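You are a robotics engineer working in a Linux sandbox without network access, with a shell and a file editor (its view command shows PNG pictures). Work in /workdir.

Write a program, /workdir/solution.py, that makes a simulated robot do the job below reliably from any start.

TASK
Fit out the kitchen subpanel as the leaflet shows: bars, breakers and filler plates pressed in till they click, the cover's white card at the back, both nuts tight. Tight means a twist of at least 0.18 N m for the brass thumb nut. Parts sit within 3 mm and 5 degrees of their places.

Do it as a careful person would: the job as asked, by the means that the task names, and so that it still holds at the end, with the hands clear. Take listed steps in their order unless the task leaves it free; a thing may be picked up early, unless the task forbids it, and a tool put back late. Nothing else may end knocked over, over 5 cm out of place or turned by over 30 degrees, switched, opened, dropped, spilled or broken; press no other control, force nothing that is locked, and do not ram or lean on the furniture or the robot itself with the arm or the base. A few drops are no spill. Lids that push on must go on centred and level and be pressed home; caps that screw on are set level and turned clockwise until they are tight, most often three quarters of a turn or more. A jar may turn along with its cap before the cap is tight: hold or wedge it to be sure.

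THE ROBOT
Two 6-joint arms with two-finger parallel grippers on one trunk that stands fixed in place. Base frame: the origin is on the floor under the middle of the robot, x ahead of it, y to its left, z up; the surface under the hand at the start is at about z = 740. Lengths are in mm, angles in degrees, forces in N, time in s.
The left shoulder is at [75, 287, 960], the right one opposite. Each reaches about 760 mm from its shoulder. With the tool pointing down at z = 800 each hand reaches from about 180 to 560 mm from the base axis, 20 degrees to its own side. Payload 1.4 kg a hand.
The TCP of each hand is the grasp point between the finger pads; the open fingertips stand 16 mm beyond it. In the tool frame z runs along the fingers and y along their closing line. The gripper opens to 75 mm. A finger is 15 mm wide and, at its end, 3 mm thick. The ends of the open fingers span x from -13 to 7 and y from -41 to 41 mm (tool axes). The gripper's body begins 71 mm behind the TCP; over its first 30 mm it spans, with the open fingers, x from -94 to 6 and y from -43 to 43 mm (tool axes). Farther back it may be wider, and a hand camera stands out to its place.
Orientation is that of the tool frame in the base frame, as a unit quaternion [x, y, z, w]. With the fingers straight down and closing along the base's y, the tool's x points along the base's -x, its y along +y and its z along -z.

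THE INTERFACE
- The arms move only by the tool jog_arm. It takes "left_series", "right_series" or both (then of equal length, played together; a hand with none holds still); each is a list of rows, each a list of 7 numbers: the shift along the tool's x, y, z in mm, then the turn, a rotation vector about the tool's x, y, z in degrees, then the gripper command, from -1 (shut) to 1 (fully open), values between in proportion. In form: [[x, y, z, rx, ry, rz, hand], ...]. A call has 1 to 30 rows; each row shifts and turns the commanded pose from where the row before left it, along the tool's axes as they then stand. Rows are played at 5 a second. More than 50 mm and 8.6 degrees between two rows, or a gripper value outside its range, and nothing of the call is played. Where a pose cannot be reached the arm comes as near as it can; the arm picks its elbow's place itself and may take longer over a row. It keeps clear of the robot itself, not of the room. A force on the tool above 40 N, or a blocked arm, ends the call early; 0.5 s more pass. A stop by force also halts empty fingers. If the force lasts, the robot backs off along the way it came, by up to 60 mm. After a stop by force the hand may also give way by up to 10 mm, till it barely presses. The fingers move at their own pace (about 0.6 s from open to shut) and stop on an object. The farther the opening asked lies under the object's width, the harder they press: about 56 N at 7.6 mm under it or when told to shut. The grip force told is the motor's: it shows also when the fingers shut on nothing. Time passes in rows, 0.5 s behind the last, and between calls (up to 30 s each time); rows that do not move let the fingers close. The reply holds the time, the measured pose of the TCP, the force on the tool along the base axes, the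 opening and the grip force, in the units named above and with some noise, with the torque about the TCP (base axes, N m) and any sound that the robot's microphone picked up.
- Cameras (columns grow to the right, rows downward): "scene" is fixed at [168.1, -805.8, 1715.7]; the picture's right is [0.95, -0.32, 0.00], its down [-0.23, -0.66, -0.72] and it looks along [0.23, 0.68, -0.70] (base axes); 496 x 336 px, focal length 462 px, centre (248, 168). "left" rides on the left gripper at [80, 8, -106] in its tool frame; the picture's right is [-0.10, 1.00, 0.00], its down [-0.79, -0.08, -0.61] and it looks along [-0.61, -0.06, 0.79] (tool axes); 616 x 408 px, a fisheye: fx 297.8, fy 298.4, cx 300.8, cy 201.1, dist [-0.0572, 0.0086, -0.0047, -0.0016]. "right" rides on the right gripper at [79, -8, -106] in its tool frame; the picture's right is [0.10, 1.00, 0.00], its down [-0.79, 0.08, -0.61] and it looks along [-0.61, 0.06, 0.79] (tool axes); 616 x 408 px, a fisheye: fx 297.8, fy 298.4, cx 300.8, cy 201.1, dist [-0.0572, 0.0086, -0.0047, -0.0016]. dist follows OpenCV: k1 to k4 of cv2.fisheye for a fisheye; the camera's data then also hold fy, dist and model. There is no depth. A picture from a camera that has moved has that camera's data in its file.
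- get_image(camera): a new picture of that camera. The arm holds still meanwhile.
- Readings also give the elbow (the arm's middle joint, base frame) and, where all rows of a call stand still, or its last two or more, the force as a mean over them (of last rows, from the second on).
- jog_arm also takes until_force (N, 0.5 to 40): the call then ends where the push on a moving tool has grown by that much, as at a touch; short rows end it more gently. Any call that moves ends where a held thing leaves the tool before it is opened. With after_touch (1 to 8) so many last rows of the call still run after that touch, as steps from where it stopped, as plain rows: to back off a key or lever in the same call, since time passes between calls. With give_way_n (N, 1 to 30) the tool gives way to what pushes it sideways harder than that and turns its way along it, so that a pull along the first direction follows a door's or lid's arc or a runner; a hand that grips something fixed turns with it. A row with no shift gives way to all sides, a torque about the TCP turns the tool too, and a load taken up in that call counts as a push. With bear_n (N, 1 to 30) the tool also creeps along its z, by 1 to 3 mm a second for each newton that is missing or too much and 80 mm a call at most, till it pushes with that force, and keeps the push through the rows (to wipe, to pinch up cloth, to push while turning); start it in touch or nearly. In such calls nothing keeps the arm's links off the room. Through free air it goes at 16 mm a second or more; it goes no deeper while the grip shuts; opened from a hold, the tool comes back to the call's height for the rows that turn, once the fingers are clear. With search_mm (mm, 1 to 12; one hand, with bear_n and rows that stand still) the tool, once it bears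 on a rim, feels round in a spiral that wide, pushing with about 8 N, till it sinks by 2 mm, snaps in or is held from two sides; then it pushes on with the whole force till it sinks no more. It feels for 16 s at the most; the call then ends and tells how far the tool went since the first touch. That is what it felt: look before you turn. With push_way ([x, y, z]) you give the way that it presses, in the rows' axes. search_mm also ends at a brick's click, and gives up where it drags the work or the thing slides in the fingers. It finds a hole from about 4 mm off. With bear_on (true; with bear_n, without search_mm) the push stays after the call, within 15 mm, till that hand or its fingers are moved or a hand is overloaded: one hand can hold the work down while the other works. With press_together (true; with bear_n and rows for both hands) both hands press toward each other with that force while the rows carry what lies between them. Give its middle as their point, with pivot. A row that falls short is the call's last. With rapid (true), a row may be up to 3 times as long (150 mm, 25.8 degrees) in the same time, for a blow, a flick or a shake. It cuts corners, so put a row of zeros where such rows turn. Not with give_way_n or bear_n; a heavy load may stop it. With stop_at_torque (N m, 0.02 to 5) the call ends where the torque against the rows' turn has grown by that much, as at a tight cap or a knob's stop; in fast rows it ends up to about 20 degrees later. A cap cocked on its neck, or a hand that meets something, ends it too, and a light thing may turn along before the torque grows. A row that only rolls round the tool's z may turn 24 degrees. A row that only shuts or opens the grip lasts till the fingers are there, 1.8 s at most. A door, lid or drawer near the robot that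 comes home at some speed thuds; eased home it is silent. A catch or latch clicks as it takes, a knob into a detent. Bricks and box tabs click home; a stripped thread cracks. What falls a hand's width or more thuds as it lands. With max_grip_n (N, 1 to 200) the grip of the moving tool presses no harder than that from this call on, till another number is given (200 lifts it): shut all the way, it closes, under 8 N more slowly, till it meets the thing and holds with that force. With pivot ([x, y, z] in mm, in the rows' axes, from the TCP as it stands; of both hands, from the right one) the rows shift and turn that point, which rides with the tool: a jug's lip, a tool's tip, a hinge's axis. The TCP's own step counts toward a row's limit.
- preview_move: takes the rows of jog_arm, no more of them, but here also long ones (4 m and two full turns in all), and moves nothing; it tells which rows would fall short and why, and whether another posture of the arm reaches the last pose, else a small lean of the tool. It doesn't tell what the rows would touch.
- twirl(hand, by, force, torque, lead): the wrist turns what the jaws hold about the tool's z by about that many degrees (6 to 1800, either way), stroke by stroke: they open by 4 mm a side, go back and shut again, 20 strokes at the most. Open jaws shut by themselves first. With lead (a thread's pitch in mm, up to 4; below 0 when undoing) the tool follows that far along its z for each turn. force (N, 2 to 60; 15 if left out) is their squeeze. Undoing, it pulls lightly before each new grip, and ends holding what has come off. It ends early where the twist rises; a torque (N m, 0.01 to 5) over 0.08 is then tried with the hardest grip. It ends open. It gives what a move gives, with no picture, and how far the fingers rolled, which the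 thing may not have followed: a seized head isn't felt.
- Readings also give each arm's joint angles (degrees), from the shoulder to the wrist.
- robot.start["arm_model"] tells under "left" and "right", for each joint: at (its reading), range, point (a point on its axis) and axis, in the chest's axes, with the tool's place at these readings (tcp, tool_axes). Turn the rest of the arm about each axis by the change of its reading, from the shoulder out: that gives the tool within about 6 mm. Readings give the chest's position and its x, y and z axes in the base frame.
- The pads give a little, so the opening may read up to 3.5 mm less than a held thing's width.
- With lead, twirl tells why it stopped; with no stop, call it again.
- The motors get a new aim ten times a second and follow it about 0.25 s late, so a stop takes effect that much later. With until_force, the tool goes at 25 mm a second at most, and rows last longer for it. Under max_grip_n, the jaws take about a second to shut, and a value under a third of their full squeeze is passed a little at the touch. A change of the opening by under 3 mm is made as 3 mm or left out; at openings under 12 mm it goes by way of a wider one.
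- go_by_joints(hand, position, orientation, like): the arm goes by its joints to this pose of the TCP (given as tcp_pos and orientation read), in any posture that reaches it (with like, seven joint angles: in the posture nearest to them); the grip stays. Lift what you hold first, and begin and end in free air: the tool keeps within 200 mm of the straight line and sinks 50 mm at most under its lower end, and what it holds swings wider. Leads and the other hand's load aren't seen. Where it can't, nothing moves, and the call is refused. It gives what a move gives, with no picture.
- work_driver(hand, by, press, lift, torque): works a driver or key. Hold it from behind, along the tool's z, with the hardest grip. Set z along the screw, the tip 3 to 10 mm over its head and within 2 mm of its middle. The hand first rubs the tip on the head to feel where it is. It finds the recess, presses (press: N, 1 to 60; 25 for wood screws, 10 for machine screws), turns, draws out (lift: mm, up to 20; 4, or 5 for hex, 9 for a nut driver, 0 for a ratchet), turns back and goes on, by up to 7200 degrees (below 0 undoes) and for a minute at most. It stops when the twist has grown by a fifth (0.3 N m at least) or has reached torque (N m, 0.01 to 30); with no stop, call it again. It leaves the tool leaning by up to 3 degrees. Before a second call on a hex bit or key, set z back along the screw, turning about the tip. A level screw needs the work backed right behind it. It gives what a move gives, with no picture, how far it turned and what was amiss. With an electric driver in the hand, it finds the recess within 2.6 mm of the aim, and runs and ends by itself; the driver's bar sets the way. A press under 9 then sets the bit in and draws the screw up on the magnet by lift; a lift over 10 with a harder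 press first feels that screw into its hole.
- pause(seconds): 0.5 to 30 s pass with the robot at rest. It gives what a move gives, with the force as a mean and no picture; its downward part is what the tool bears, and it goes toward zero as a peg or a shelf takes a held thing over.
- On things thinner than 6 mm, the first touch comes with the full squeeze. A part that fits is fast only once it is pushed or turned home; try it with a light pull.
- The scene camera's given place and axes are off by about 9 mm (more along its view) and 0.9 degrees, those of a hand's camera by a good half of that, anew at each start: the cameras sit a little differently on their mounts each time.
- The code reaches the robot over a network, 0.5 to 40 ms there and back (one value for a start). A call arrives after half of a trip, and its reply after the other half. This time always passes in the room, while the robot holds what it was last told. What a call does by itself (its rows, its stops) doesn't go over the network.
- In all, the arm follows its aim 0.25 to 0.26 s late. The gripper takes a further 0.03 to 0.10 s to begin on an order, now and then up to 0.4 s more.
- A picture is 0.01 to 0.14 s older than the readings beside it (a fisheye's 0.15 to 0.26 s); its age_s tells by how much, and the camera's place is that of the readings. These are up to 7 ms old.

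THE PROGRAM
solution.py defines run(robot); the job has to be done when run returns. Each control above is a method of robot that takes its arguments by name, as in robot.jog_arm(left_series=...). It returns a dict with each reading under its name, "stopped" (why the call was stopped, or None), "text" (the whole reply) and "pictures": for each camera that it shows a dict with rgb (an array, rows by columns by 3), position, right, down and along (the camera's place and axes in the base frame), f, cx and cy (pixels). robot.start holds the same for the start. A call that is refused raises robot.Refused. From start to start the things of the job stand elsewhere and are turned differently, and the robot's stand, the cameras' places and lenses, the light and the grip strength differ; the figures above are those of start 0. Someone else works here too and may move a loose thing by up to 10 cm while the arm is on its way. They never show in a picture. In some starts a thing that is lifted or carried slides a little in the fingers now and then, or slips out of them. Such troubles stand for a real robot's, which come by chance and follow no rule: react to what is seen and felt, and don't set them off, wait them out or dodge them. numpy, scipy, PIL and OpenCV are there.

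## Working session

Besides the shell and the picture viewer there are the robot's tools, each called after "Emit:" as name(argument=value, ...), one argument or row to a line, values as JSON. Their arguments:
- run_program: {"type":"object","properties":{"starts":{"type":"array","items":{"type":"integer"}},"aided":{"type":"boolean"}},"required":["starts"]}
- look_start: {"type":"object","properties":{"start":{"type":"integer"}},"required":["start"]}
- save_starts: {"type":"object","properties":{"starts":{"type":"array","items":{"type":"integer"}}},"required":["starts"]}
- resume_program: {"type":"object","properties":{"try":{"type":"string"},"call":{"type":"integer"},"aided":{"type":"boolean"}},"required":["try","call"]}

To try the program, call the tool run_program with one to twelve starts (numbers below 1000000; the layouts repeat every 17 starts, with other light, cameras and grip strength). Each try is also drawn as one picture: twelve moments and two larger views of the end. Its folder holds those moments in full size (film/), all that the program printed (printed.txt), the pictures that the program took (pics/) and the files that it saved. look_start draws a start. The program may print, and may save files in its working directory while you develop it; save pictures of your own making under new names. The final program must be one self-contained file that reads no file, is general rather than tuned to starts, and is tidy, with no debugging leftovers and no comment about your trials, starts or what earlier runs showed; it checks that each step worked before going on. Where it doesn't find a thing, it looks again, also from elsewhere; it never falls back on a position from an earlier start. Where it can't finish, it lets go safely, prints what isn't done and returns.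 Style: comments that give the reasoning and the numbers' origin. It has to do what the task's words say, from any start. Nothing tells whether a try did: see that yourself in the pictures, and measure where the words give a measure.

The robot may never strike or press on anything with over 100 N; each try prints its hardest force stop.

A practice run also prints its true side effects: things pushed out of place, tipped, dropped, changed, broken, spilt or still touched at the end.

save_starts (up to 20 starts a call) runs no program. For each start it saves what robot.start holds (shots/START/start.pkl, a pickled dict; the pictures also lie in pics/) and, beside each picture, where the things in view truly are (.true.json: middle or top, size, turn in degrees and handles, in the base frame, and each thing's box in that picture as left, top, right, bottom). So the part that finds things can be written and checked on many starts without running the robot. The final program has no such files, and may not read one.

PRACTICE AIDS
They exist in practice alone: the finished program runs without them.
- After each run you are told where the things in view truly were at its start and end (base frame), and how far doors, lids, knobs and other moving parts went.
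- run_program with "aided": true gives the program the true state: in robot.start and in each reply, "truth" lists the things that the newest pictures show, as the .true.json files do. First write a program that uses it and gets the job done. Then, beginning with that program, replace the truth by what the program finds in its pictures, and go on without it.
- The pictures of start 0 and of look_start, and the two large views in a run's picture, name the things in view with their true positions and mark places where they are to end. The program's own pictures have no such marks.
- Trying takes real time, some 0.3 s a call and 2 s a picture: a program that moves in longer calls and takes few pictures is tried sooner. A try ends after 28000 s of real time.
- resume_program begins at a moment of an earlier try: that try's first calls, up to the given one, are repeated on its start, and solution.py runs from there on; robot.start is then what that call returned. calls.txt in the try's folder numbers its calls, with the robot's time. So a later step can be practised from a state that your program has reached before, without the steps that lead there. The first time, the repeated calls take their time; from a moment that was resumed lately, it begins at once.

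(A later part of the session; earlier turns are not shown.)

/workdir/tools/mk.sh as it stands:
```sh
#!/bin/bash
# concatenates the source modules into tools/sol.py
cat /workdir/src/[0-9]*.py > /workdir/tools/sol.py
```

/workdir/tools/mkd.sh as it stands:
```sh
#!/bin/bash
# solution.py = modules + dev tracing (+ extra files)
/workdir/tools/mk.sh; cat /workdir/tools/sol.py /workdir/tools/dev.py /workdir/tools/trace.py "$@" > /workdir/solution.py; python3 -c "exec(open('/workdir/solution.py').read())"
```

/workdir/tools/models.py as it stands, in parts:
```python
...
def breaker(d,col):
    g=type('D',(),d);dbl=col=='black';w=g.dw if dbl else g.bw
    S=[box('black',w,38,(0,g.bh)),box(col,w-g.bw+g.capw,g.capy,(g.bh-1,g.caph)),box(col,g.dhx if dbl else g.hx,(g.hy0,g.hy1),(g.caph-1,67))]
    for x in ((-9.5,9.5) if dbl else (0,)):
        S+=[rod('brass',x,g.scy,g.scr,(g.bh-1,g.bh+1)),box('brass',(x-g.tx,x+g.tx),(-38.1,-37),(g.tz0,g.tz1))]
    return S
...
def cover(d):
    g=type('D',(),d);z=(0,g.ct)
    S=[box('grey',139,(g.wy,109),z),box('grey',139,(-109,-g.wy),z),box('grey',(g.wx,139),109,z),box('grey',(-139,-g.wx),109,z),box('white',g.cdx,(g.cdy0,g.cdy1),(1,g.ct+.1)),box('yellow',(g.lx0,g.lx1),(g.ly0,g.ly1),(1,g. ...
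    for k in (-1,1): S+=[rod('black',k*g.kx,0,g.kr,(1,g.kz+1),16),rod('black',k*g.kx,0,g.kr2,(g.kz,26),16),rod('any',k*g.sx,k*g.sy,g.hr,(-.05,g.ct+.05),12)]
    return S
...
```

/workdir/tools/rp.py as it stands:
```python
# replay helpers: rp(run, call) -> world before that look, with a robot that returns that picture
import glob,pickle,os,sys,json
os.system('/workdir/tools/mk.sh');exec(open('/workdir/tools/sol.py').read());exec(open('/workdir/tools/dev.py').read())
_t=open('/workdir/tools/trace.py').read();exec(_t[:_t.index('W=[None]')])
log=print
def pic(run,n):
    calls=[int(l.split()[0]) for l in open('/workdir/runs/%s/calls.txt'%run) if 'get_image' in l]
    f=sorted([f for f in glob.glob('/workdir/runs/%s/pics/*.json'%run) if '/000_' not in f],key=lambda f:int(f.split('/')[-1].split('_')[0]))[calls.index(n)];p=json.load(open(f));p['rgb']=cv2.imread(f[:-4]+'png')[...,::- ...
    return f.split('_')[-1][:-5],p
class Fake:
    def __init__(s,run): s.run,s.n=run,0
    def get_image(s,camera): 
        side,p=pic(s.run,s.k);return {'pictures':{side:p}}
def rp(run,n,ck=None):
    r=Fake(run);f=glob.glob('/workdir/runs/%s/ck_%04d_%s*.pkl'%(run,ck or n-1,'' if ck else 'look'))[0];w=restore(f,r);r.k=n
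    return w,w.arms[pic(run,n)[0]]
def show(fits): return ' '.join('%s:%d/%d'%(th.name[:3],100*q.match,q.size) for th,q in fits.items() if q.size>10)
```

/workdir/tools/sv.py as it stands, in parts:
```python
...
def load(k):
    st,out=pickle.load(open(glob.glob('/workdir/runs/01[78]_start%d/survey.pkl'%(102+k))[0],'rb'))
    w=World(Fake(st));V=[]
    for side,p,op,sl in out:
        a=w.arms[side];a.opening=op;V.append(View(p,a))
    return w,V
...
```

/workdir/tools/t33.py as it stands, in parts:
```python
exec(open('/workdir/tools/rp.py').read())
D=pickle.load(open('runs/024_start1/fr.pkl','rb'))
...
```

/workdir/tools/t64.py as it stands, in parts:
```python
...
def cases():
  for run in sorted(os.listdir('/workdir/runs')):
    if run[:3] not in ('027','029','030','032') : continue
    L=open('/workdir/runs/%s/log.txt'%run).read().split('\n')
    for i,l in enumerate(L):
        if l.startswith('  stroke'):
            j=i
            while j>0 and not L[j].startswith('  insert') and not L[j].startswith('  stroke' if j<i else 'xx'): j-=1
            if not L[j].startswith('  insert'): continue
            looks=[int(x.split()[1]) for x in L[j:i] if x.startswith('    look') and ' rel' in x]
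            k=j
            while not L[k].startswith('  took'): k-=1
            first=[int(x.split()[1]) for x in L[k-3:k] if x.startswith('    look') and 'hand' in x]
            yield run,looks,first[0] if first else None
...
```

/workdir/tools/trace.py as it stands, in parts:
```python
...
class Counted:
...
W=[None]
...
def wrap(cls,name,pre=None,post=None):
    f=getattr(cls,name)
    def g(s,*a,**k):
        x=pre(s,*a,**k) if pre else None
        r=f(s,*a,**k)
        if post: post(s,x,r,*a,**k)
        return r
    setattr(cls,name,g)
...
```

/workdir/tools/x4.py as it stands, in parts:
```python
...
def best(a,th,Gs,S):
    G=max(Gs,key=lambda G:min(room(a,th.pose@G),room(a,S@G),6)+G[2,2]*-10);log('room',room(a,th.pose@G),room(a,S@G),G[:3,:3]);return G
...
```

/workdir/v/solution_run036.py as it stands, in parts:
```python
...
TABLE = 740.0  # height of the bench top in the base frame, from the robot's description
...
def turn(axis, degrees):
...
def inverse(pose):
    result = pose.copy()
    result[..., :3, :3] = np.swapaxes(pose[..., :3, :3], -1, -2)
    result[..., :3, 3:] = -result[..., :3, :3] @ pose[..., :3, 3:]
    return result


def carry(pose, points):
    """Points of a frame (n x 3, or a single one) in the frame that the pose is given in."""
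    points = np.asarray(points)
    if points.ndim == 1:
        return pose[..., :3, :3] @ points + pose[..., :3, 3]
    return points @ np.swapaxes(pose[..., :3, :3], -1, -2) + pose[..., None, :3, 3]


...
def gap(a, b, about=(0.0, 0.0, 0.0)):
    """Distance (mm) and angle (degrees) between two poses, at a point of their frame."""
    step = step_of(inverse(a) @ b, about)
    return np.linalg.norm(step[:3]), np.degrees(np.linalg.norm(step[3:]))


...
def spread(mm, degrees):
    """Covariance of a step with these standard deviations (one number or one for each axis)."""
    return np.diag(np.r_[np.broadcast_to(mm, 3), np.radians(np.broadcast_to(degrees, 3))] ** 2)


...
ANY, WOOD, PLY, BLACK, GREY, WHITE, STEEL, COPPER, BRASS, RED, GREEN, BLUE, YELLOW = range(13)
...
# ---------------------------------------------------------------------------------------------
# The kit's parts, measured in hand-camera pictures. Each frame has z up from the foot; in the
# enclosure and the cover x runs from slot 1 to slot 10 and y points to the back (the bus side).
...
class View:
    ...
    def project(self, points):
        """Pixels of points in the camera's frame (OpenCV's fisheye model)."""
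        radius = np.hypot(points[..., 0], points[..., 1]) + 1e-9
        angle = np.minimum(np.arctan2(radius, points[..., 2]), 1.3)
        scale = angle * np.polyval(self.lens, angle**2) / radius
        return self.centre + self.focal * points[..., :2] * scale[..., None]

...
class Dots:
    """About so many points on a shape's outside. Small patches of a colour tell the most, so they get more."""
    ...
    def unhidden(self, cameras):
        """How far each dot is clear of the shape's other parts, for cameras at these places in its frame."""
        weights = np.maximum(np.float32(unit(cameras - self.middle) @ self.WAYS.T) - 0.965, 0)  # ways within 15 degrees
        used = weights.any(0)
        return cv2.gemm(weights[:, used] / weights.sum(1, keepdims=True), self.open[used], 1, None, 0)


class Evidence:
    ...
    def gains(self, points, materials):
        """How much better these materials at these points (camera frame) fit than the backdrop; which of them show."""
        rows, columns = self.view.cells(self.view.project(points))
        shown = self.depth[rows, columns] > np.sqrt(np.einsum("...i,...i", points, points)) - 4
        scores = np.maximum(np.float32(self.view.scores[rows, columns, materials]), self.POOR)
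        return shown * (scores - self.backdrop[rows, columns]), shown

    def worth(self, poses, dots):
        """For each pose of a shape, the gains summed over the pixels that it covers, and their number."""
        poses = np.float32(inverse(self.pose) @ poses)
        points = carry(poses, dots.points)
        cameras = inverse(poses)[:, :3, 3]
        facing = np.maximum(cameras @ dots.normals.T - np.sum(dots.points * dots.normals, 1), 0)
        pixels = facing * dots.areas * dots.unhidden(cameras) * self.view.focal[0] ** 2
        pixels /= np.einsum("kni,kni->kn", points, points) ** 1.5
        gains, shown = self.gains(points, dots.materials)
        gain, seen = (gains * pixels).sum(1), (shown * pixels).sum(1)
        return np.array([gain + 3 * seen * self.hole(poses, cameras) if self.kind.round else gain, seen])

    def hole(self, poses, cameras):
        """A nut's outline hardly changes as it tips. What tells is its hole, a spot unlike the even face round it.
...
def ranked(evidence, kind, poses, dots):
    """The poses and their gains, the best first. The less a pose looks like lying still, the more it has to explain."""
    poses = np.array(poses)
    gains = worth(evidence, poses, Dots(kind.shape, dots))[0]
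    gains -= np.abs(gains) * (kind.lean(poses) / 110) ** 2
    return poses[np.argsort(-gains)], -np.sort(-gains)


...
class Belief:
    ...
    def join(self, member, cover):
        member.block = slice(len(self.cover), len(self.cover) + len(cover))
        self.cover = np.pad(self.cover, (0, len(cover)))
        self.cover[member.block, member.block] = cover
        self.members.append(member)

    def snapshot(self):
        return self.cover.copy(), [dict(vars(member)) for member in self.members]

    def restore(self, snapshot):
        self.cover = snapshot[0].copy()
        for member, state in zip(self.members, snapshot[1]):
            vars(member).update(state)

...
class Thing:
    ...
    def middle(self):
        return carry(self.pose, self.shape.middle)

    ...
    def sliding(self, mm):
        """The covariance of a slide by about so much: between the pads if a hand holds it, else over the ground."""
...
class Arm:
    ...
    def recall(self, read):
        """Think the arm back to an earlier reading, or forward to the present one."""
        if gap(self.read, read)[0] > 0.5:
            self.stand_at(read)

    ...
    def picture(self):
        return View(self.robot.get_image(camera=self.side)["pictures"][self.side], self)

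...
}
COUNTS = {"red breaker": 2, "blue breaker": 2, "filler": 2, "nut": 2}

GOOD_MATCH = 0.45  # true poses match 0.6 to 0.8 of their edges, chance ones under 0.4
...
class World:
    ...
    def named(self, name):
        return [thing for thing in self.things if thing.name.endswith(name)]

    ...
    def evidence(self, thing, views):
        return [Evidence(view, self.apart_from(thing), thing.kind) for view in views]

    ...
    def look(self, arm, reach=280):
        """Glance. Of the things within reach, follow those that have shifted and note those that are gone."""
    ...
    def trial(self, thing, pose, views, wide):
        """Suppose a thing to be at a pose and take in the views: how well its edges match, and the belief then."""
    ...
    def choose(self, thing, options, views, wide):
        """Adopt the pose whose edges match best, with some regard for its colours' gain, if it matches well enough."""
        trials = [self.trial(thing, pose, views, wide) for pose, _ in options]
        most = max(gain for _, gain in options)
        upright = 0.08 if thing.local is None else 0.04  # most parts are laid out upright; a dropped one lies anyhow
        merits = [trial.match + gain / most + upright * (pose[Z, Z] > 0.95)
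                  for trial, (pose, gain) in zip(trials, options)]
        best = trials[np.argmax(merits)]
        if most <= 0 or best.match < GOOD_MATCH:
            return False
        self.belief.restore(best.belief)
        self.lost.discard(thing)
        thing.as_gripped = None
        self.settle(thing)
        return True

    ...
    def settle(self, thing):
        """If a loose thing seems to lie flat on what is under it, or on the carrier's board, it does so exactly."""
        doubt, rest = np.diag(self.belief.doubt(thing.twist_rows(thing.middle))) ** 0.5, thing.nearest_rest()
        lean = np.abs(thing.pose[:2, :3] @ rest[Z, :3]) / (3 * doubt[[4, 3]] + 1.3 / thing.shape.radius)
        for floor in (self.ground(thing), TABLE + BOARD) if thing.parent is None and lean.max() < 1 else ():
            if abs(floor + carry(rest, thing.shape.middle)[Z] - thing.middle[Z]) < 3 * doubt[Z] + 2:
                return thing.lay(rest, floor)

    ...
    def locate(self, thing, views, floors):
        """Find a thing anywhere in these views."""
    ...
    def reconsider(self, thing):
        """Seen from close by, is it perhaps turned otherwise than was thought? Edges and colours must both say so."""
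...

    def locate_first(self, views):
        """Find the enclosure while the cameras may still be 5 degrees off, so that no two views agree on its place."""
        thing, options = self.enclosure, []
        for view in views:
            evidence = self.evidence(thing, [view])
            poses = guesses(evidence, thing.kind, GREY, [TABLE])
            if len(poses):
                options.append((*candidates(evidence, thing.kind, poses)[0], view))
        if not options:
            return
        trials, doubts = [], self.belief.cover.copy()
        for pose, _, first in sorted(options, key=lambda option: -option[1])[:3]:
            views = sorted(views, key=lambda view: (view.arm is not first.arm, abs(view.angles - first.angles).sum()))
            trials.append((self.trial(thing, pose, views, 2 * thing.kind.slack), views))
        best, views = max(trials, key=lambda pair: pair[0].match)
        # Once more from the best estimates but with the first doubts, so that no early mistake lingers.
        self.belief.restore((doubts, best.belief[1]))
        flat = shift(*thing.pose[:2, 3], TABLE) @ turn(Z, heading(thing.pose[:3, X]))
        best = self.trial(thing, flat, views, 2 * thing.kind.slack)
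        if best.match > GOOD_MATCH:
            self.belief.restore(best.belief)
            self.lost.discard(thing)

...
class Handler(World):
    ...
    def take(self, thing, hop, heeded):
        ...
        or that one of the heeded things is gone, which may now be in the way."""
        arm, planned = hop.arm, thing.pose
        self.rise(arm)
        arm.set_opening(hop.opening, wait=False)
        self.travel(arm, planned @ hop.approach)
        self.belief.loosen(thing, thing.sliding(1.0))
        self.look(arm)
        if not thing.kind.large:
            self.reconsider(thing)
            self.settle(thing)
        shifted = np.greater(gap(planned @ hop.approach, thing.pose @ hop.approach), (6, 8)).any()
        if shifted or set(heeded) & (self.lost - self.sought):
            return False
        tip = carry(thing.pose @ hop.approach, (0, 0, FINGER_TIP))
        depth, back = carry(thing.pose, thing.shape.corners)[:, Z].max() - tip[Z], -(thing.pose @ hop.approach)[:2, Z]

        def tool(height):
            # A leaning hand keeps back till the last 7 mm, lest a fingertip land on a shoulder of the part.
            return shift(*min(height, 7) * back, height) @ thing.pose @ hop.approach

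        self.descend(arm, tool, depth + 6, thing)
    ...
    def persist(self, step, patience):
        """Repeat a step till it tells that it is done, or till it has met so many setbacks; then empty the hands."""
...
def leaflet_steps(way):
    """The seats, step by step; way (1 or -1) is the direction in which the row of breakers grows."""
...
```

```bash
cd /workdir; cat > tools/t90.py <<'E'
# end-for-end test on the recorded approach views of breakers, believed right and believed reversed
exec(open('/workdir/tools/rp.py').read().replace("os.system('/workdir/tools/mk.sh');",""))
import re
HALF=turn(Z,180)
def brass(w,th):
    view,shape=w.view,th.shape
    ev=w.evidence(th,[view])[0];dots=Dots(shape,1200);m=dots.materials==BRASS
    out=[]
    for pose in (th.pose,th.pose@HALF):
        P=np.float32(inverse(view.pose)@pose);cam=inverse(P)[None,:3,3]
        pts=carry(P,dots.points[m])
        facing=np.maximum(cam@dots.normals[m].T-np.sum(dots.points[m]*dots.normals[m],1),0)[0]
        px=facing*dots.areas[m]*dots.unhidden(cam)[0,m]*view.focal[0]**2/np.sum(pts*pts,1)**1.5
        gb,sh=ev.gains(pts,BRASS);gk=ev.gains(pts,BLACK)[0]
        out+=[(px*(gb-gk)).sum(),(px*sh).sum()]
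    g=[ranked([ev],th.kind,[p],1200)[1][0] for p in (th.pose,th.pose@HALF)]
    return out,g
for run in sys.argv[1:]:
    L=open('/workdir/runs/%s/log.txt'%run).read().split('\n');name=None
    for i,l in enumerate(L):
        if l.startswith('  plan'): name,plan=' '.join(l.split()[2:4]),l
        if l.startswith('  take') and 'breaker' in name:
            nx=[x for x in L[i+1:i+6] if x.startswith('    look')]
            if not nx: continue
            n=int(nx[0].split()[1]);mid=np.array(re.search(r'\[(.*?)\]',plan).group(1).split(),float)
            res=[]
            for flip in (0,1):
                try: w,arm=rp(run,n)
                except Exception as e: break
                th=min(w.named(name),key=lambda t:np.linalg.norm(t.middle-mid))
                if flip: th.local=th.local@HALF
                p0=th.pose;w.look(arm);lost=th in w.lost
                o,g=brass(w,th)
                res.append('%s own %5.0f/%3.0f other %5.0f/%3.0f gain %+.3f'%('L' if lost else ' ',*o,(g[1]-g[0])/abs(g[0])))
            print(run[4:],n,name[:5],'up%.1f'%p0[2,2],' | '.join(res),flush=True)
E
(timeout 420 python3 tools/t90.py 035_start119 035_start120 035_start122 035_start126 035_start127 > v/e1.txt 2>&1 &  timeout 420 python3 tools/t90.py 035_start128 035_start132 035_start133 035_start134 035_start135 > v/e2.txt 2>&1; wait); cat v/e1.txt v/e2.txt
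```

```text
start119 213 black up1.0   own   446/162 other  -581/174 gain -0.062 |   own  -579/174 other   443/162 gain +0.035
start119 236 red b up1.0   own   232/ 83 other  -284/ 81 gain -0.032 |   own  -284/ 81 other   224/ 83 gain +0.036
start119 262 red b up1.0   own   211/ 80 other  -284/ 81 gain +0.003 |   own  -284/ 81 other   211/ 80 gain +0.009
start119 286 red b up1.0   own   215/ 80 other  -292/ 83 gain -0.010 |   own  -292/ 83 other   215/ 80 gain +0.005
start119 317 yello up1.0   own   597/175 other    26/ 29 gain -0.099 |   own    25/ 28 other   604/175 gain +0.090
start119 339 yello up1.0   own   236/ 80 other  -296/ 85 gain -0.014 |   own  -296/ 85 other   236/ 80 gain +0.013
start119 371 blue  up1.0   own   723/224 other     0/ 10 gain -0.108 |   own     0/ 10 other   725/224 gain +0.102
start119 407 green up1.0   own   449/175 other    -9/ 31 gain -0.097 |   own    -9/ 31 other   443/175 gain +0.076
start119 430 green up1.0   own   183/ 81 other  -296/ 85 gain -0.044 |   own  -295/ 84 other   183/ 81 gain +0.031
start119 461 blue  up1.0   own   211/ 82 other  -301/ 86 gain -0.037 |   own  -301/ 86 other   211/ 82 gain +0.031
start120 136 black up1.0   own   849/289 other  -366/105 gain -0.075 |   own  -362/103 other   815/289 gain +0.066
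start120 163 red b up1.0   own   260/ 92 other  -315/ 90 gain -0.006 |   own  -316/ 90 other   260/ 92 gain +0.023
start120 193 red b up1.0   own   263/ 94 other  -319/ 91 gain -0.036 |   own  -319/ 91 other   263/ 94 gain +0.020
start120 221 yello up1.0   own   268/ 94 other  -322/ 92 gain -0.047 |   own  -322/ 92 other   291/ 94 gain +0.041
start120 247 blue  up1.0   own   576/184 other     0/ 34 gain -0.053 |   own    -1/ 33 other   562/184 gain +0.044
start120 270 green up1.0   own   257/ 94 other  -321/ 92 gain -0.034 |   own  -321/ 92 other   257/ 94 gain +0.051
start120 298 blue  up1.0   own   249/ 95 other  -321/ 92 gain -0.047 |   own  -321/ 92 other   249/ 95 gain +0.047
start122 155 blue  up1.0   own   294/100 other  -350/101 gain -0.037 |   own  -347/101 other   294/100 gain +0.042
start122 193 green up1.0   own   640/194 other   -25/ 43 gain -0.085 |   own   -25/ 43 other   641/194 gain +0.067
start122 218 green up1.0   own   225/ 87 other  -296/ 84 gain -0.027 |   own  -296/ 84 other   231/ 87 gain +0.030
start122 250 blue  up1.0   own   485/158 other  -118/ 64 gain -0.063 |   own  -140/ 64 other   483/158 gain +0.078
start122 271 blue  up1.0   own   228/ 82 other  -277/ 79 gain -0.010 |   own  -277/ 79 other   228/ 82 gain +0.009
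start122 298 yello up1.0   own   676/195 other    29/ 38 gain -0.076 |   own    29/ 38 other   616/195 gain +0.067
start122 319 yello up1.0   own   510/155 other    20/ 28 gain -0.034 |   own    20/ 28 other   510/155 gain +0.025
start122 345 red b up-0.0   own    -1/  0 other   -82/ 23 gain +0.011 |   own   -82/ 23 other    -1/  0 gain -0.010
start122 369 red b up1.0   own   291/ 86 other  -277/ 84 gain -0.042 |   own  -277/ 84 other   291/ 86 gain +0.041
start122 399 red b up1.0   own   505/157 other  -137/ 69 gain -0.063 |   own  -152/ 68 other   506/158 gain +0.080
start122 421 red b up1.0   own   267/ 83 other  -284/ 81 gain -0.028 |   own  -283/ 81 other   268/ 83 gain +0.021
start122 448 black up1.0   own   935/318 other  -441/126 gain -0.083 |   own  -435/124 other   930/319 gain +0.095
start122 466 black up1.0   own   632/209 other  -729/208 gain -0.068 |   own  -729/208 other   622/209 gain +0.064
start122 482 black up1.0   own   578/312 other  -472/135 gain -0.105 |   own  -471/135 other   665/317 gain +0.083
start122 484 black up1.0   own   -18/244 other  -704/201 gain -0.121 |   own  -704/201 other  -124/244 gain +0.124
start122 507 black up1.0   own   543/169 other  -558/160 gain -0.084 |   own  -551/157 other   527/167 gain +0.078
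start126 178 black up0.3   own   128/ 42 other   -52/ 26 gain -0.066 |   own   -52/ 27 other   119/ 42 gain +0.070
start126 201 black up1.0   own   315/109 other  -489/262 gain -0.054 |   own  -490/262 other   308/109 gain +0.073
start126 228 red b up-0.0   own   307/ 89 other  -317/ 91 gain -0.008 |   own  -317/ 91 other   307/ 89 gain +0.010
start126 250 red b up1.0   own   220/ 82 other  -300/ 86 gain -0.026 |   own  -300/ 86 other   219/ 82 gain +0.023
start126 277 red b up1.0   own   256/ 89 other  -324/ 93 gain -0.023 |   own  -324/ 93 other   256/ 89 gain +0.030
start126 304 yello up1.0   own   791/226 other     0/  8 gain -0.122 |   own     0/  7 other   792/226 gain +0.160
start126 327 yello up1.0   own   284/ 85 other  -309/ 88 gain -0.036 |   own  -309/ 88 other   284/ 85 gain +0.034
start126 358 blue  up1.0   own   560/184 other     0/ 27 gain -0.061 |   own     0/ 26 other   564/184 gain +0.053
start126 384 green up1.0   own   296/ 91 other  -330/ 94 gain -0.052 |   own  -329/ 94 other   296/ 91 gain +0.050
start126 418 blue  up1.0   own   216/ 93 other  -336/ 96 gain -0.042 |   own  -336/ 96 other   216/ 93 gain +0.046
start127 211 black up1.0   own   860/303 other  -294/ 84 gain -0.081 |   own  -290/ 83 other   930/304 gain +0.099
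start127 244 red b up1.0   own   248/ 90 other  -309/ 88 gain -0.040 |   own  -309/ 88 other   251/ 90 gain +0.043
start127 273 red b up1.0   own   272/ 97 other  -336/ 96 gain -0.017 |   own  -335/ 96 other   273/ 97 gain +0.009
start127 301 yello up1.0   own   651/187 other     4/ 37 gain -0.057 |   own    -5/ 36 other   638/188 gain +0.082
start127 322 yello up1.0   own   215/ 89 other  -302/ 91 gain -0.029 |   own  -304/ 91 other   194/ 89 gain +0.036
start127 350 blue  up1.0   own   761/228 other     0/  8 gain -0.130 |   own     0/  8 other   761/228 gain +0.111
start127 378 green up1.0   own   591/190 other    -2/ 35 gain -0.092 |   own    -2/ 34 other   541/191 gain +0.083
start127 403 green up1.0   own   252/ 85 other  -302/ 86 gain -0.052 |   own  -302/ 86 other   252/ 85 gain +0.058
start127 435 blue  up1.0   own   454/155 other   -68/ 56 gain -0.024 |   own   -67/ 56 other   449/155 gain +0.043
start127 459 blue  up1.0   own   212/ 92 other  -321/ 92 gain -0.038 |   own  -320/ 92 other   218/ 92 gain +0.040
start128 146 blue  up1.0   own   657/195 other    -3/ 35 gain -0.016 |   own    -4/ 34 other   645/196 gain +0.039
start128 169 blue  up1.0   own   165/ 68 other  -179/153 gain +0.053 |   own  -177/153 other   154/ 67 gain -0.039
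start128 192 green up1.0   own   794/238 other     0/ 15 gain -0.131 |   own     0/ 14 other   795/238 gain +0.110
start128 212 green up1.0   own   233/ 96 other  -331/ 95 gain -0.023 |   own  -331/ 94 other   233/ 96 gain +0.020
start128 229 green up-0.0   own   -14/  8 other   -36/ 11 gain -0.027 |   own   -35/ 11 other   -21/  8 gain +0.026
start128 253 green up1.0   own   313/ 95 other  -212/ 92 gain -0.035 |   own  -212/ 92 other   312/ 95 gain +0.042
start128 289 blue  up-0.0   own    -5/  2 other     0/  0 gain -0.069 |   own     0/  0 other    -5/  2 gain +0.072
start128 311 blue  up-0.0   own   315/ 91 other   -83/ 24 gain -0.031 |   own   -83/ 24 other   315/ 91 gain +0.035
start128 333 blue  up1.0   own   276/ 98 other  -235/ 97 gain -0.009 |   own  -235/ 97 other   276/ 98 gain +0.025
start128 360 yello up1.0   own   497/157 other   -21/ 59 gain -0.041 |   own   -20/ 59 other   490/158 gain +0.043
start128 382 yello up1.0   own   124/ 65 other  -334/151 gain -0.016 |   own  -341/152 other   123/ 64 gain +0.016
start128 407 red b up1.0   own   608/188 other   -24/ 39 gain -0.108 |   own   -28/ 39 other   616/189 gain +0.073
start128 429 red b up1.0   own   262/ 96 other  -277/ 93 gain -0.044 |   own  -276/ 93 other   262/ 96 gain +0.044
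start128 458 red b up1.0   own   266/ 87 other  -102/ 89 gain -0.099 |   own  -102/ 89 other   266/ 87 gain +0.086
start128 484 black up-0.1   own   -46/ 13 other    -3/  1 gain -0.043 |   own    -3/  1 other   -47/ 13 gain +0.044
start128 509 black up-0.0   own   721/206 other  -693/198 gain -0.058 |   own  -695/199 other   719/205 gain +0.064
start128 555 black up0.0   own   696/201 other  -653/186 gain -0.072 |   own  -653/187 other   696/200 gain +0.074
start128 584 black up1.0   own   543/177 other   -59/ 87 gain -0.005 |   own   -60/ 87 other   544/177 gain -0.004
start128 605 black up1.0   own   539/171 other  -234/176 gain -0.046 |   own  -233/176 other   548/171 gain +0.066
start132 233 black up-0.1   own   -15/  5 other  -183/ 53 gain -0.003 |   own  -181/ 52 other   -15/  5 gain +0.006
start132 253 black up-0.0   own   290/ 86 other     0/  0 gain +0.002 |   own     0/  0 other   290/ 86 gain -0.001
start132 286 red b up1.0   own   276/ 95 other  -332/ 95 gain -0.040 |   own  -331/ 95 other   276/ 95 gain +0.039
start132 315 red b up1.0   own   272/ 96 other  -339/ 97 gain -0.022 |   own  -339/ 97 other   234/ 96 gain +0.026
start132 351 yello up1.0   own   753/218 other     0/  7 gain -0.113 |   own     0/  7 other   753/218 gain +0.142
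start132 376 yello up1.0   own   262/ 90 other  -323/ 92 gain -0.053 |   own  -323/ 92 other   261/ 90 gain +0.059
start132 404 blue  up1.0   own   608/195 other     0/ 34 gain -0.056 |   own    -1/ 34 other   609/195 gain +0.057
start132 446 green up1.0   own   751/220 other     0/  1 gain -0.139 |   own     0/  2 other   724/221 gain +0.166
start132 471 green up1.0   own   284/ 93 other  -321/ 92 gain -0.047 |   own  -321/ 92 other   284/ 93 gain +0.050
start132 498 blue  up1.0   own   245/ 94 other  -323/ 92 gain -0.035 |   own  -322/ 92 other   244/ 94 gain +0.039
start133 204 blue  up0.2   own    55/ 18 other   -11/ 19 gain -0.084 |   own   -19/ 19 other    55/ 18 gain +0.101
start133 229 blue  up1.0   own   408/134 other   -90/ 59 gain -0.027 |   own  -105/ 58 other   405/135 gain +0.010
start133 251 green up1.0   own   264/ 96 other  -324/ 93 gain -0.033 |   own  -325/ 93 other   268/ 96 gain +0.033
start133 277 blue  up1.0   own   779/233 other     0/  9 gain -0.126 |   own     0/  8 other   737/233 gain +0.148
start133 287 blue  up1.0   own   793/235 other     0/  7 gain -0.118 |   own     0/  7 other   793/235 gain +0.101
start133 311 blue  up1.0   own   288/ 97 other  -326/ 93 gain -0.029 |   own  -325/ 93 other   270/ 97 gain +0.020
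start133 338 yello up1.0   own   998/286 other     0/  0 gain -0.134 |   own     0/  0 other   988/286 gain +0.162
start133 373 red b up1.0   own   242/ 95 other  -318/ 91 gain -0.042 |   own  -318/ 91 other   242/ 95 gain +0.044
start133 399 red b up1.0   own   589/190 other     0/ 30 gain -0.037 |   own    -4/ 30 other   591/191 gain +0.029
start133 421 red b up1.0   own   279/ 95 other  -318/ 93 gain -0.057 |   own  -318/ 93 other   279/ 95 gain +0.048
start133 450 black up0.2   own   170/ 52 other  -151/ 47 gain -0.055 |   own  -151/ 47 other   170/ 52 gain +0.065
start133 476 black up1.0   own   534/175 other  -564/163 gain -0.040 |   own  -564/163 other   545/175 gain +0.041
start134 170 black up1.0   own   846/281 other  -337/ 96 gain -0.086 |   own  -332/ 95 other   852/282 gain +0.095
start134 202 red b up1.0   own   253/ 85 other  -309/ 88 gain -0.042 |   own  -309/ 88 other   253/ 85 gain +0.052
start134 232 red b up1.0   own   269/ 86 other  -300/ 86 gain -0.035 |   own  -300/ 86 other   269/ 86 gain +0.019
start134 261 yello up1.0   own   257/ 90 other  -322/ 92 gain -0.056 |   own  -322/ 92 other   257/ 90 gain +0.063
start134 300 blue  up1.0   own    66/ 53 other  -351/139 gain +0.029 |   own  -351/139 other    59/ 52 gain -0.030
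start134 336 green up1.0   own   235/ 84 other  -306/ 87 gain -0.032 |   own  -306/ 87 other   238/ 84 gain +0.035
start134 365 blue  up1.0   own   515/151 other   -46/ 46 gain -0.043 |   own   -48/ 46 other   515/150 gain +0.056
start134 387 blue  up1.0   own   255/ 77 other  -273/ 80 gain -0.012 |   own  -273/ 80 other   255/ 77 gain +0.016
start135 229 black up1.0   own   457/158 other  -595/170 gain -0.041 |   own  -595/170 other   457/158 gain +0.054
start135 254 red b up1.0   own   225/ 79 other  -288/ 82 gain -0.032 |   own  -287/ 82 other   225/ 79 gain +0.027
start135 282 red b up1.0   own   227/ 83 other  -300/ 86 gain -0.021 |   own  -300/ 86 other   227/ 83 gain +0.020
start135 311 yello up1.0   own   657/191 other    31/ 37 gain -0.077 |   own    19/ 36 other   658/191 gain +0.071
start135 334 yello up1.0   own   255/ 75 other  -272/ 78 gain -0.038 |   own  -272/ 78 other   252/ 74 gain +0.041
start135 360 blue  up1.0   own   222/ 79 other  -289/ 83 gain -0.047 |   own  -288/ 82 other   222/ 79 gain +0.047
start135 385 green up1.0   own   238/ 80 other  -293/ 84 gain -0.057 |   own  -293/ 84 other   238/ 80 gain +0.056
start135 416 blue  up1.0   own   193/ 82 other  -295/ 84 gain -0.031 |   own  -294/ 84 other   193/ 82 gain +0.035
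start135 438 blue  up1.0   own   274/ 82 other  -294/ 84 gain -0.038 |   own  -294/ 84 other   274/ 82 gain +0.034
```

```bash
cd /workdir; python3 - <<'E'
import re
def sub(path, old, new):
    s=open(path).read(); assert s.count(old)==1,(path,old,s.count(old)); open(path,'w').write(s.replace(old,new))
sub('src/70_world.py','''        trials = [self.trial(thing, pose, views, wide) for pose, _ in options]
        most = max(gain for _, gain in options)
''','''        most = max(gain for _, gain in options)
        if most <= 0:
            return False
        trials = [self.trial(thing, pose, views, wide) for pose, _ in options]
''')
sub('src/70_world.py','if most <= 0 or best.match < GOOD_MATCH:','if best.match < GOOD_MATCH:')
sub('src/70_world.py','''    def locate_first(self, views):
''','''    def tell_ends(self, breaker):
        """A breaker goes in one way round only, but its outline is alike both ways. Its brass screw and lug tell."""
        evidence, turned = self.evidence(breaker, [self.view])[0], breaker.pose @ turn(Z, 180)
        as_thought, other_way = evidence.brassiness(np.array([breaker.pose, turned]))
        # From close by the brass covers 80 px or more, each worth about 3; half of that is asked for.
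        if other_way > as_thought + 120:
            doubt = breaker.sliding(0.8) + spread(0.3, 0.3)
            self.belief.restore(self.trial(breaker, turned, [self.view], doubt).belief)

    def locate_first(self, views):
''')
sub('src/45_search.py','''    def worth(self, poses, dots):
        """For each pose of a shape, the gains summed over the pixels that it covers, and their number."""
        poses = np.float32(inverse(self.pose) @ poses)
        points = carry(poses, dots.points)
        cameras = inverse(poses)[:, :3, 3]
        facing = np.maximum(cameras @ dots.normals.T - np.sum(dots.points * dots.normals, 1), 0)
        pixels = facing * dots.areas * dots.unhidden(cameras) * self.view.focal[0] ** 2
        pixels /= np.einsum("kni,kni->kn", points, points) ** 1.5
        gains, shown = self.gains(points, dots.materials)
        gain, seen = (gains * pixels).sum(1), (shown * pixels).sum(1)
        return np.array([gain + 3 * seen * self.hole(poses, cameras) if self.kind.round else gain, seen])
''','''    def coverage(self, poses, dots):
        """For poses in the camera's frame: where the dots are, the pixels that each covers, and the camera's place."""
        points = carry(poses, dots.points)
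        cameras = inverse(poses)[:, :3, 3]
        facing = np.maximum(cameras @ dots.normals.T - np.sum(dots.points * dots.normals, 1), 0)
        pixels = facing * dots.areas * dots.unhidden(cameras) * self.view.focal[0] ** 2
        pixels /= np.einsum("kni,kni->kn", points, points) ** 1.5
        return points, pixels, cameras

    def worth(self, poses, dots):
        """For each pose of a shape, the gains summed over the pixels that it covers, and their number."""
        poses = np.float32(inverse(self.pose) @ poses)
        points, pixels, cameras = self.coverage(poses, dots)
        gains, shown = self.gains(points, dots.materials)
        gain, seen = (gains * pixels).sum(1), (shown * pixels).sum(1)
        return np.array([gain + 3 * seen * self.hole(poses, cameras) if self.kind.round else gain, seen])

    def brassiness(self, poses):
        """For each pose, how much better brass than black fits the pixels that the shape's brass would cover."""
        dots = Dots(self.kind.shape, 1200)
        points, pixels, _ = self.coverage(np.float32(inverse(self.pose) @ poses), dots)
        lead = self.gains(points, BRASS)[0] - self.gains(points, BLACK)[0]
        return (lead * pixels)[:, dots.materials == BRASS].sum(1)
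''')
sub('src/85_handle.py','''            self.reconsider(thing)
            self.settle(thing)
        shifted''','''            self.reconsider(thing)
            if thing.name.endswith("breaker"):
                self.tell_ends(thing)
            self.settle(thing)
        shifted''')
E
tools/mk.sh; diff v/solution_run036.py tools/sol.py; awk 'length>120' tools/sol.py | wc -l
cat > tools/t91.py <<'E'
# tell_ends on the failed try's own pictures
exec(open('/workdir/tools/rp.py').read().replace("os.system('/workdir/tools/mk.sh');",""))
class One:
    def get_image(s,camera):
        f='/workdir/runs/036_start1704/pics/%s.json'%s.name;p=json.load(open(f));p['rgb']=cv2.imread(f[:-4]+'png')[...,::-1].copy();return {'pictures':{camera:p}}
for name in sys.argv[1:]:
    r=One();r.name=name;w=restore('/workdir/runs/035_start119/ck_0032_look.pkl',r);arm=w.arms[name.split('_')[1]]
    for t in w.things: t.local=None;w.lost.add(t)
    for _ in range(3): view=arm.picture()
    w.view=view;arm.recall(view.read);th=w.named('blue breaker')[0]
    ok=w.locate(th,[view],TABLE+np.array([0,0]))
    if not ok: print(name,'not located');continue
    out=[]
    for flip in (0,1):
        snap=w.belief.snapshot()
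        if flip: th.local=th.local@turn(Z,180)
        b=w.evidence(th,[view])[0].brassiness(np.array([th.pose,th.pose@turn(Z,180)]));w.tell_ends(th)
        out.append('%s -> screw at px %s'%(b.round(),view.project(carry(inverse(view.pose)@th.pose,(0,-29.2,44.8))).round()));w.belief.restore(snap)
    print(name,th.middle.round(),' | '.join(out),flush=True)
E
timeout 200 python3 tools/t91.py 820_left 822_left 824_left 903_left 905_left 1006_left 1008_left; ls runs/035_start120/ck_* | grep -v look | head -20; grep -n "INSTALL" runs/035_start120/log.txt | head -6
```

```text
695,697c695,696
<     def worth(self, poses, dots):
<         """For each pose of a shape, the gains summed over the pixels that it covers, and their number."""
<         poses = np.float32(inverse(self.pose) @ poses)
---
>     def coverage(self, poses, dots):
>         """For poses in the camera's frame: where the dots are, the pixels that each covers, and the camera's place."""
702a702,707
>         return points, pixels, cameras
> 
>     def worth(self, poses, dots):
>         """For each pose of a shape, the gains summed over the pixels that it covers, and their number."""
>         poses = np.float32(inverse(self.pose) @ poses)
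>         points, pixels, cameras = self.coverage(poses, dots)
706a712,718
>     def brassiness(self, poses):
>         """For each pose, how much better brass than black fits the pixels that the shape's brass would cover."""
>         dots = Dots(self.kind.shape, 1200)
>         points, pixels, _ = self.coverage(np.float32(inverse(self.pose) @ poses), dots)
>         lead = self.gains(points, BRASS)[0] - self.gains(points, BLACK)[0]
>         return (lead * pixels)[:, dots.materials == BRASS].sum(1)
> 
1409d1420
<         trials = [self.trial(thing, pose, views, wide) for pose, _ in options]
1410a1422,1424
>         if most <= 0:
>             return False
>         trials = [self.trial(thing, pose, views, wide) for pose, _ in options]
1415c1429
<         if most <= 0 or best.match < GOOD_MATCH:
---
>         if best.match < GOOD_MATCH:
1496a1511,1519
>     def tell_ends(self, breaker):
>         """A breaker goes in one way round only, but its outline is alike both ways. Its brass screw and lug tell."""
>         evidence, turned = self.evidence(breaker, [self.view])[0], breaker.pose @ turn(Z, 180)
>         as_thought, other_way = evidence.brassiness(np.array([breaker.pose, turned]))
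>         # From close by the brass covers 80 px or more, each worth about 3; half of that is asked for.
>         if other_way > as_thought + 120:
>             doubt = breaker.sliding(0.8) + spread(0.3, 0.3)
>             self.belief.restore(self.trial(breaker, turned, [self.view], doubt).belief)
> 
2059a2083,2084
>             if thing.name.endswith("breaker"):
>                 self.tell_ends(thing)
0
820_left [370. -29. 782.] [ 295. -300.] -> screw at px [331.  85.] | [-300.  295.] -> screw at px [331.  85.]
822_left [370. -30. 782.] [ 328. -358.] -> screw at px [351. 118.] | [-358.  328.] -> screw at px [351. 118.]
824_left [371. -29. 782.] [ 312. -354.] -> screw at px [348. 129.] | [-354.  312.] -> screw at px [347. 129.]
903_left [449. 274. 774.] [ 273. -233.] -> screw at px [343.  98.] | [-233.  273.] -> screw at px [343.  98.]
905_left [451. 273. 774.] [ 253. -228.] -> screw at px [332.  86.] | [-228.  253.] -> screw at px [332.  86.]
1006_left [450. 275. 782.] [ 282. -187.] -> screw at px [340.  97.] | [-187.  282.] -> screw at px [339.  97.]
1008_left [451. 273. 774.] [ 273. -208.] -> screw at px [336.  90.] | [-208.  273.] -> screw at px [336.  90.]
runs/035_start120/ck_0030_neutralbar.pkl
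runs/035_start120/ck_0041_held.pkl
runs/035_start120/ck_0085_groundbar.pkl
runs/035_start120/ck_0119_held.pkl
runs/035_start120/ck_0134_blackbreaker.pkl
runs/035_start120/ck_0145_held.pkl
runs/035_start120/ck_0161_redbreaker.pkl
runs/035_start120/ck_0170_held.pkl
runs/035_start120/ck_0191_redbreaker.pkl
runs/035_start120/ck_0200_held.pkl
runs/035_start120/ck_0219_yellowbreaker.pkl
runs/035_start120/ck_0228_held.pkl
runs/035_start120/ck_0245_bluebreaker.pkl
runs/035_start120/ck_0254_held.pkl
runs/035_start120/ck_0268_greenbreaker.pkl
runs/035_start120/ck_0277_held.pkl
runs/035_start120/ck_0296_bluebreaker.pkl
runs/035_start120/ck_0305_held.pkl
runs/035_start120/ck_0333_cover.pkl
runs/035_start120/ck_0344_lost.pkl
19:INSTALL neutral bar [30 t56 c67] 315MB
49:INSTALL ground bar [85 t150 c80] 315MB
82:INSTALL black breaker [134 t219 c89] 315MB
100:INSTALL red breaker [161 t255 c95] 315MB
120:INSTALL red breaker [191 t296 c102] 315MB
139:INSTALL yellow breaker [219 t332 c108] 315MB
```

```bash
cd /workdir; cp tools/sol.py v/solution_ends.py; cp -r src src_bak10; cat > tools/x13.py <<'E'
# fault injection: every breaker is believed end for end; fit two of them and stop
wrap(World,'tell_ends',lambda w,th:th.pose,lambda w,x,r,th:print('tell_ends',th.name,'turned by %.0f'%gap(x,th.pose)[1]))
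def run(robot):
    c=Counted(robot);w=restore('/workdir/runs/035_start120/ck_0134_blackbreaker.pkl',c);W[0]=w
    for th in w.named('breaker'): th.local=th.local@turn(Z,180)
    for seat in leaflet_steps(1)[1][:2]:
        print(seat.name,'done:',w.persist(functools.partial(w.install,seat),3),'clicked:',[a.clicked for a in w.arms.values()])
E
tools/mkd.sh tools/x13.py; sed -n 132,136p runs/035_start120/calls.txt
```

```text
132 217.4 s jog_arm
133 219.1 s jog_arm
134 219.1 s get_image
135 222.1 s jog_arm
136 222.1 s get_image
```

Emit:
resume_program(
  try="035_start120",
  call=134,
  aided=true,
)

```text
start 120: the program ran to its end; ended at 311 s after 58 calls; force stops 0; side effects: none; picture: runs/037_start120/film.png
truly, at the start (base frame, mm): subpanel enclosure middle [355.0, 49.0, 775.0], turned 3.0 degrees; subpanel cover middle [388.0, 440.0, 753.0], turned -18.0 degrees; black double breaker middle [295.0, -127.0, 782.0], turned -90.0 degrees; red single breaker middle [405.0, -117.0, 782.0], turned -90.0 degrees; red single breaker middle [295.0, -250.0, 782.0], turned -90.0 degrees; yellow single breaker middle [405.0, -223.0, 782.0], turned -90.0 degrees; blue single breaker middle [295.0, -195.0, 782.0], turned -90.0 degrees; green single breaker middle [405.0, -170.0, 782.0], turned -90.0 degrees; blue single breaker middle [295.0, -305.0, 782.0], turned -90.0 degrees; white neutral bar middle [480.0, -168.0, 761.0], turned -90.0 degrees; green ground bar middle [553.0, -248.0, 756.0], turned -154.0 degrees; white filler plate middle [397.0, -270.0, 756.0], turned -90.0 degrees; white filler plate middle [397.0, -320.0, 756.0], turned -90.0 degrees; brass thumb nut middle [497.0, -312.0, 757.0], turned -168.0 degrees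; brass thumb nut middle [544.0, 5.0, 748.0], turned 57.0 degrees; breaker carrier middle [390.0, -215.0, 748.0], turned -90.0 degrees
truly, at the end (base frame, mm): subpanel enclosure middle [355.0, 49.0, 775.0], turned 3.0 degrees; subpanel cover middle [388.0, 440.0, 753.0], turned -18.0 degrees; black double breaker middle [279.0, 45.0, 782.0], turned 3.0 degrees; red single breaker middle [308.0, 46.0, 782.0], turned 3.0 degrees; red single breaker middle [295.0, -250.0, 782.0], turned -90.0 degrees; yellow single breaker middle [405.0, -223.0, 782.0], turned -90.0 degrees; blue single breaker middle [295.0, -195.0, 782.0], turned -90.0 degrees; green single breaker middle [405.0, -170.0, 782.0], turned -90.0 degrees; blue single breaker middle [295.0, -305.0, 782.0], turned -90.0 degrees; white neutral bar middle [351.0, 115.0, 756.0], turned -177.0 degrees; green ground bar middle [358.0, -17.0, 756.0], turned -178.0 degrees; white filler plate middle [397.0, -270.0, 756.0], turned -90.0 degrees; white filler plate middle [397.0, -320.0, 756.0], turned -90.0 degrees; brass thumb nut middle [497.0, -312.0, 757.0], turned -168.0 degrees; brass thumb nut middle [544.0, 5.0, 748.0], turned 57.0 degrees; breaker carrier middle [390.0, -215.0, 748.0], turned -90.0 degrees
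tell_ends black breaker turned by 180
tell_ends black breaker turned by 0
black breaker done: True clicked: [False, True]
tell_ends red breaker turned by 180
tell_ends red breaker turned by 0
red breaker done: True clicked: [False, True]
```

```bash
cd /workdir; cp v/solution_ends.py solution.py; python3 -m py_compile solution.py && echo ok; grep -n "open(\|pickle\|import os" solution.py; ls -d runs/*_start17[2-9]* 2>/dev/null
```

```text
ok
1913:    def hop_into_the_open(self):
2557:        hop = Router(self, thing, failures).hop_into_the_open()
```

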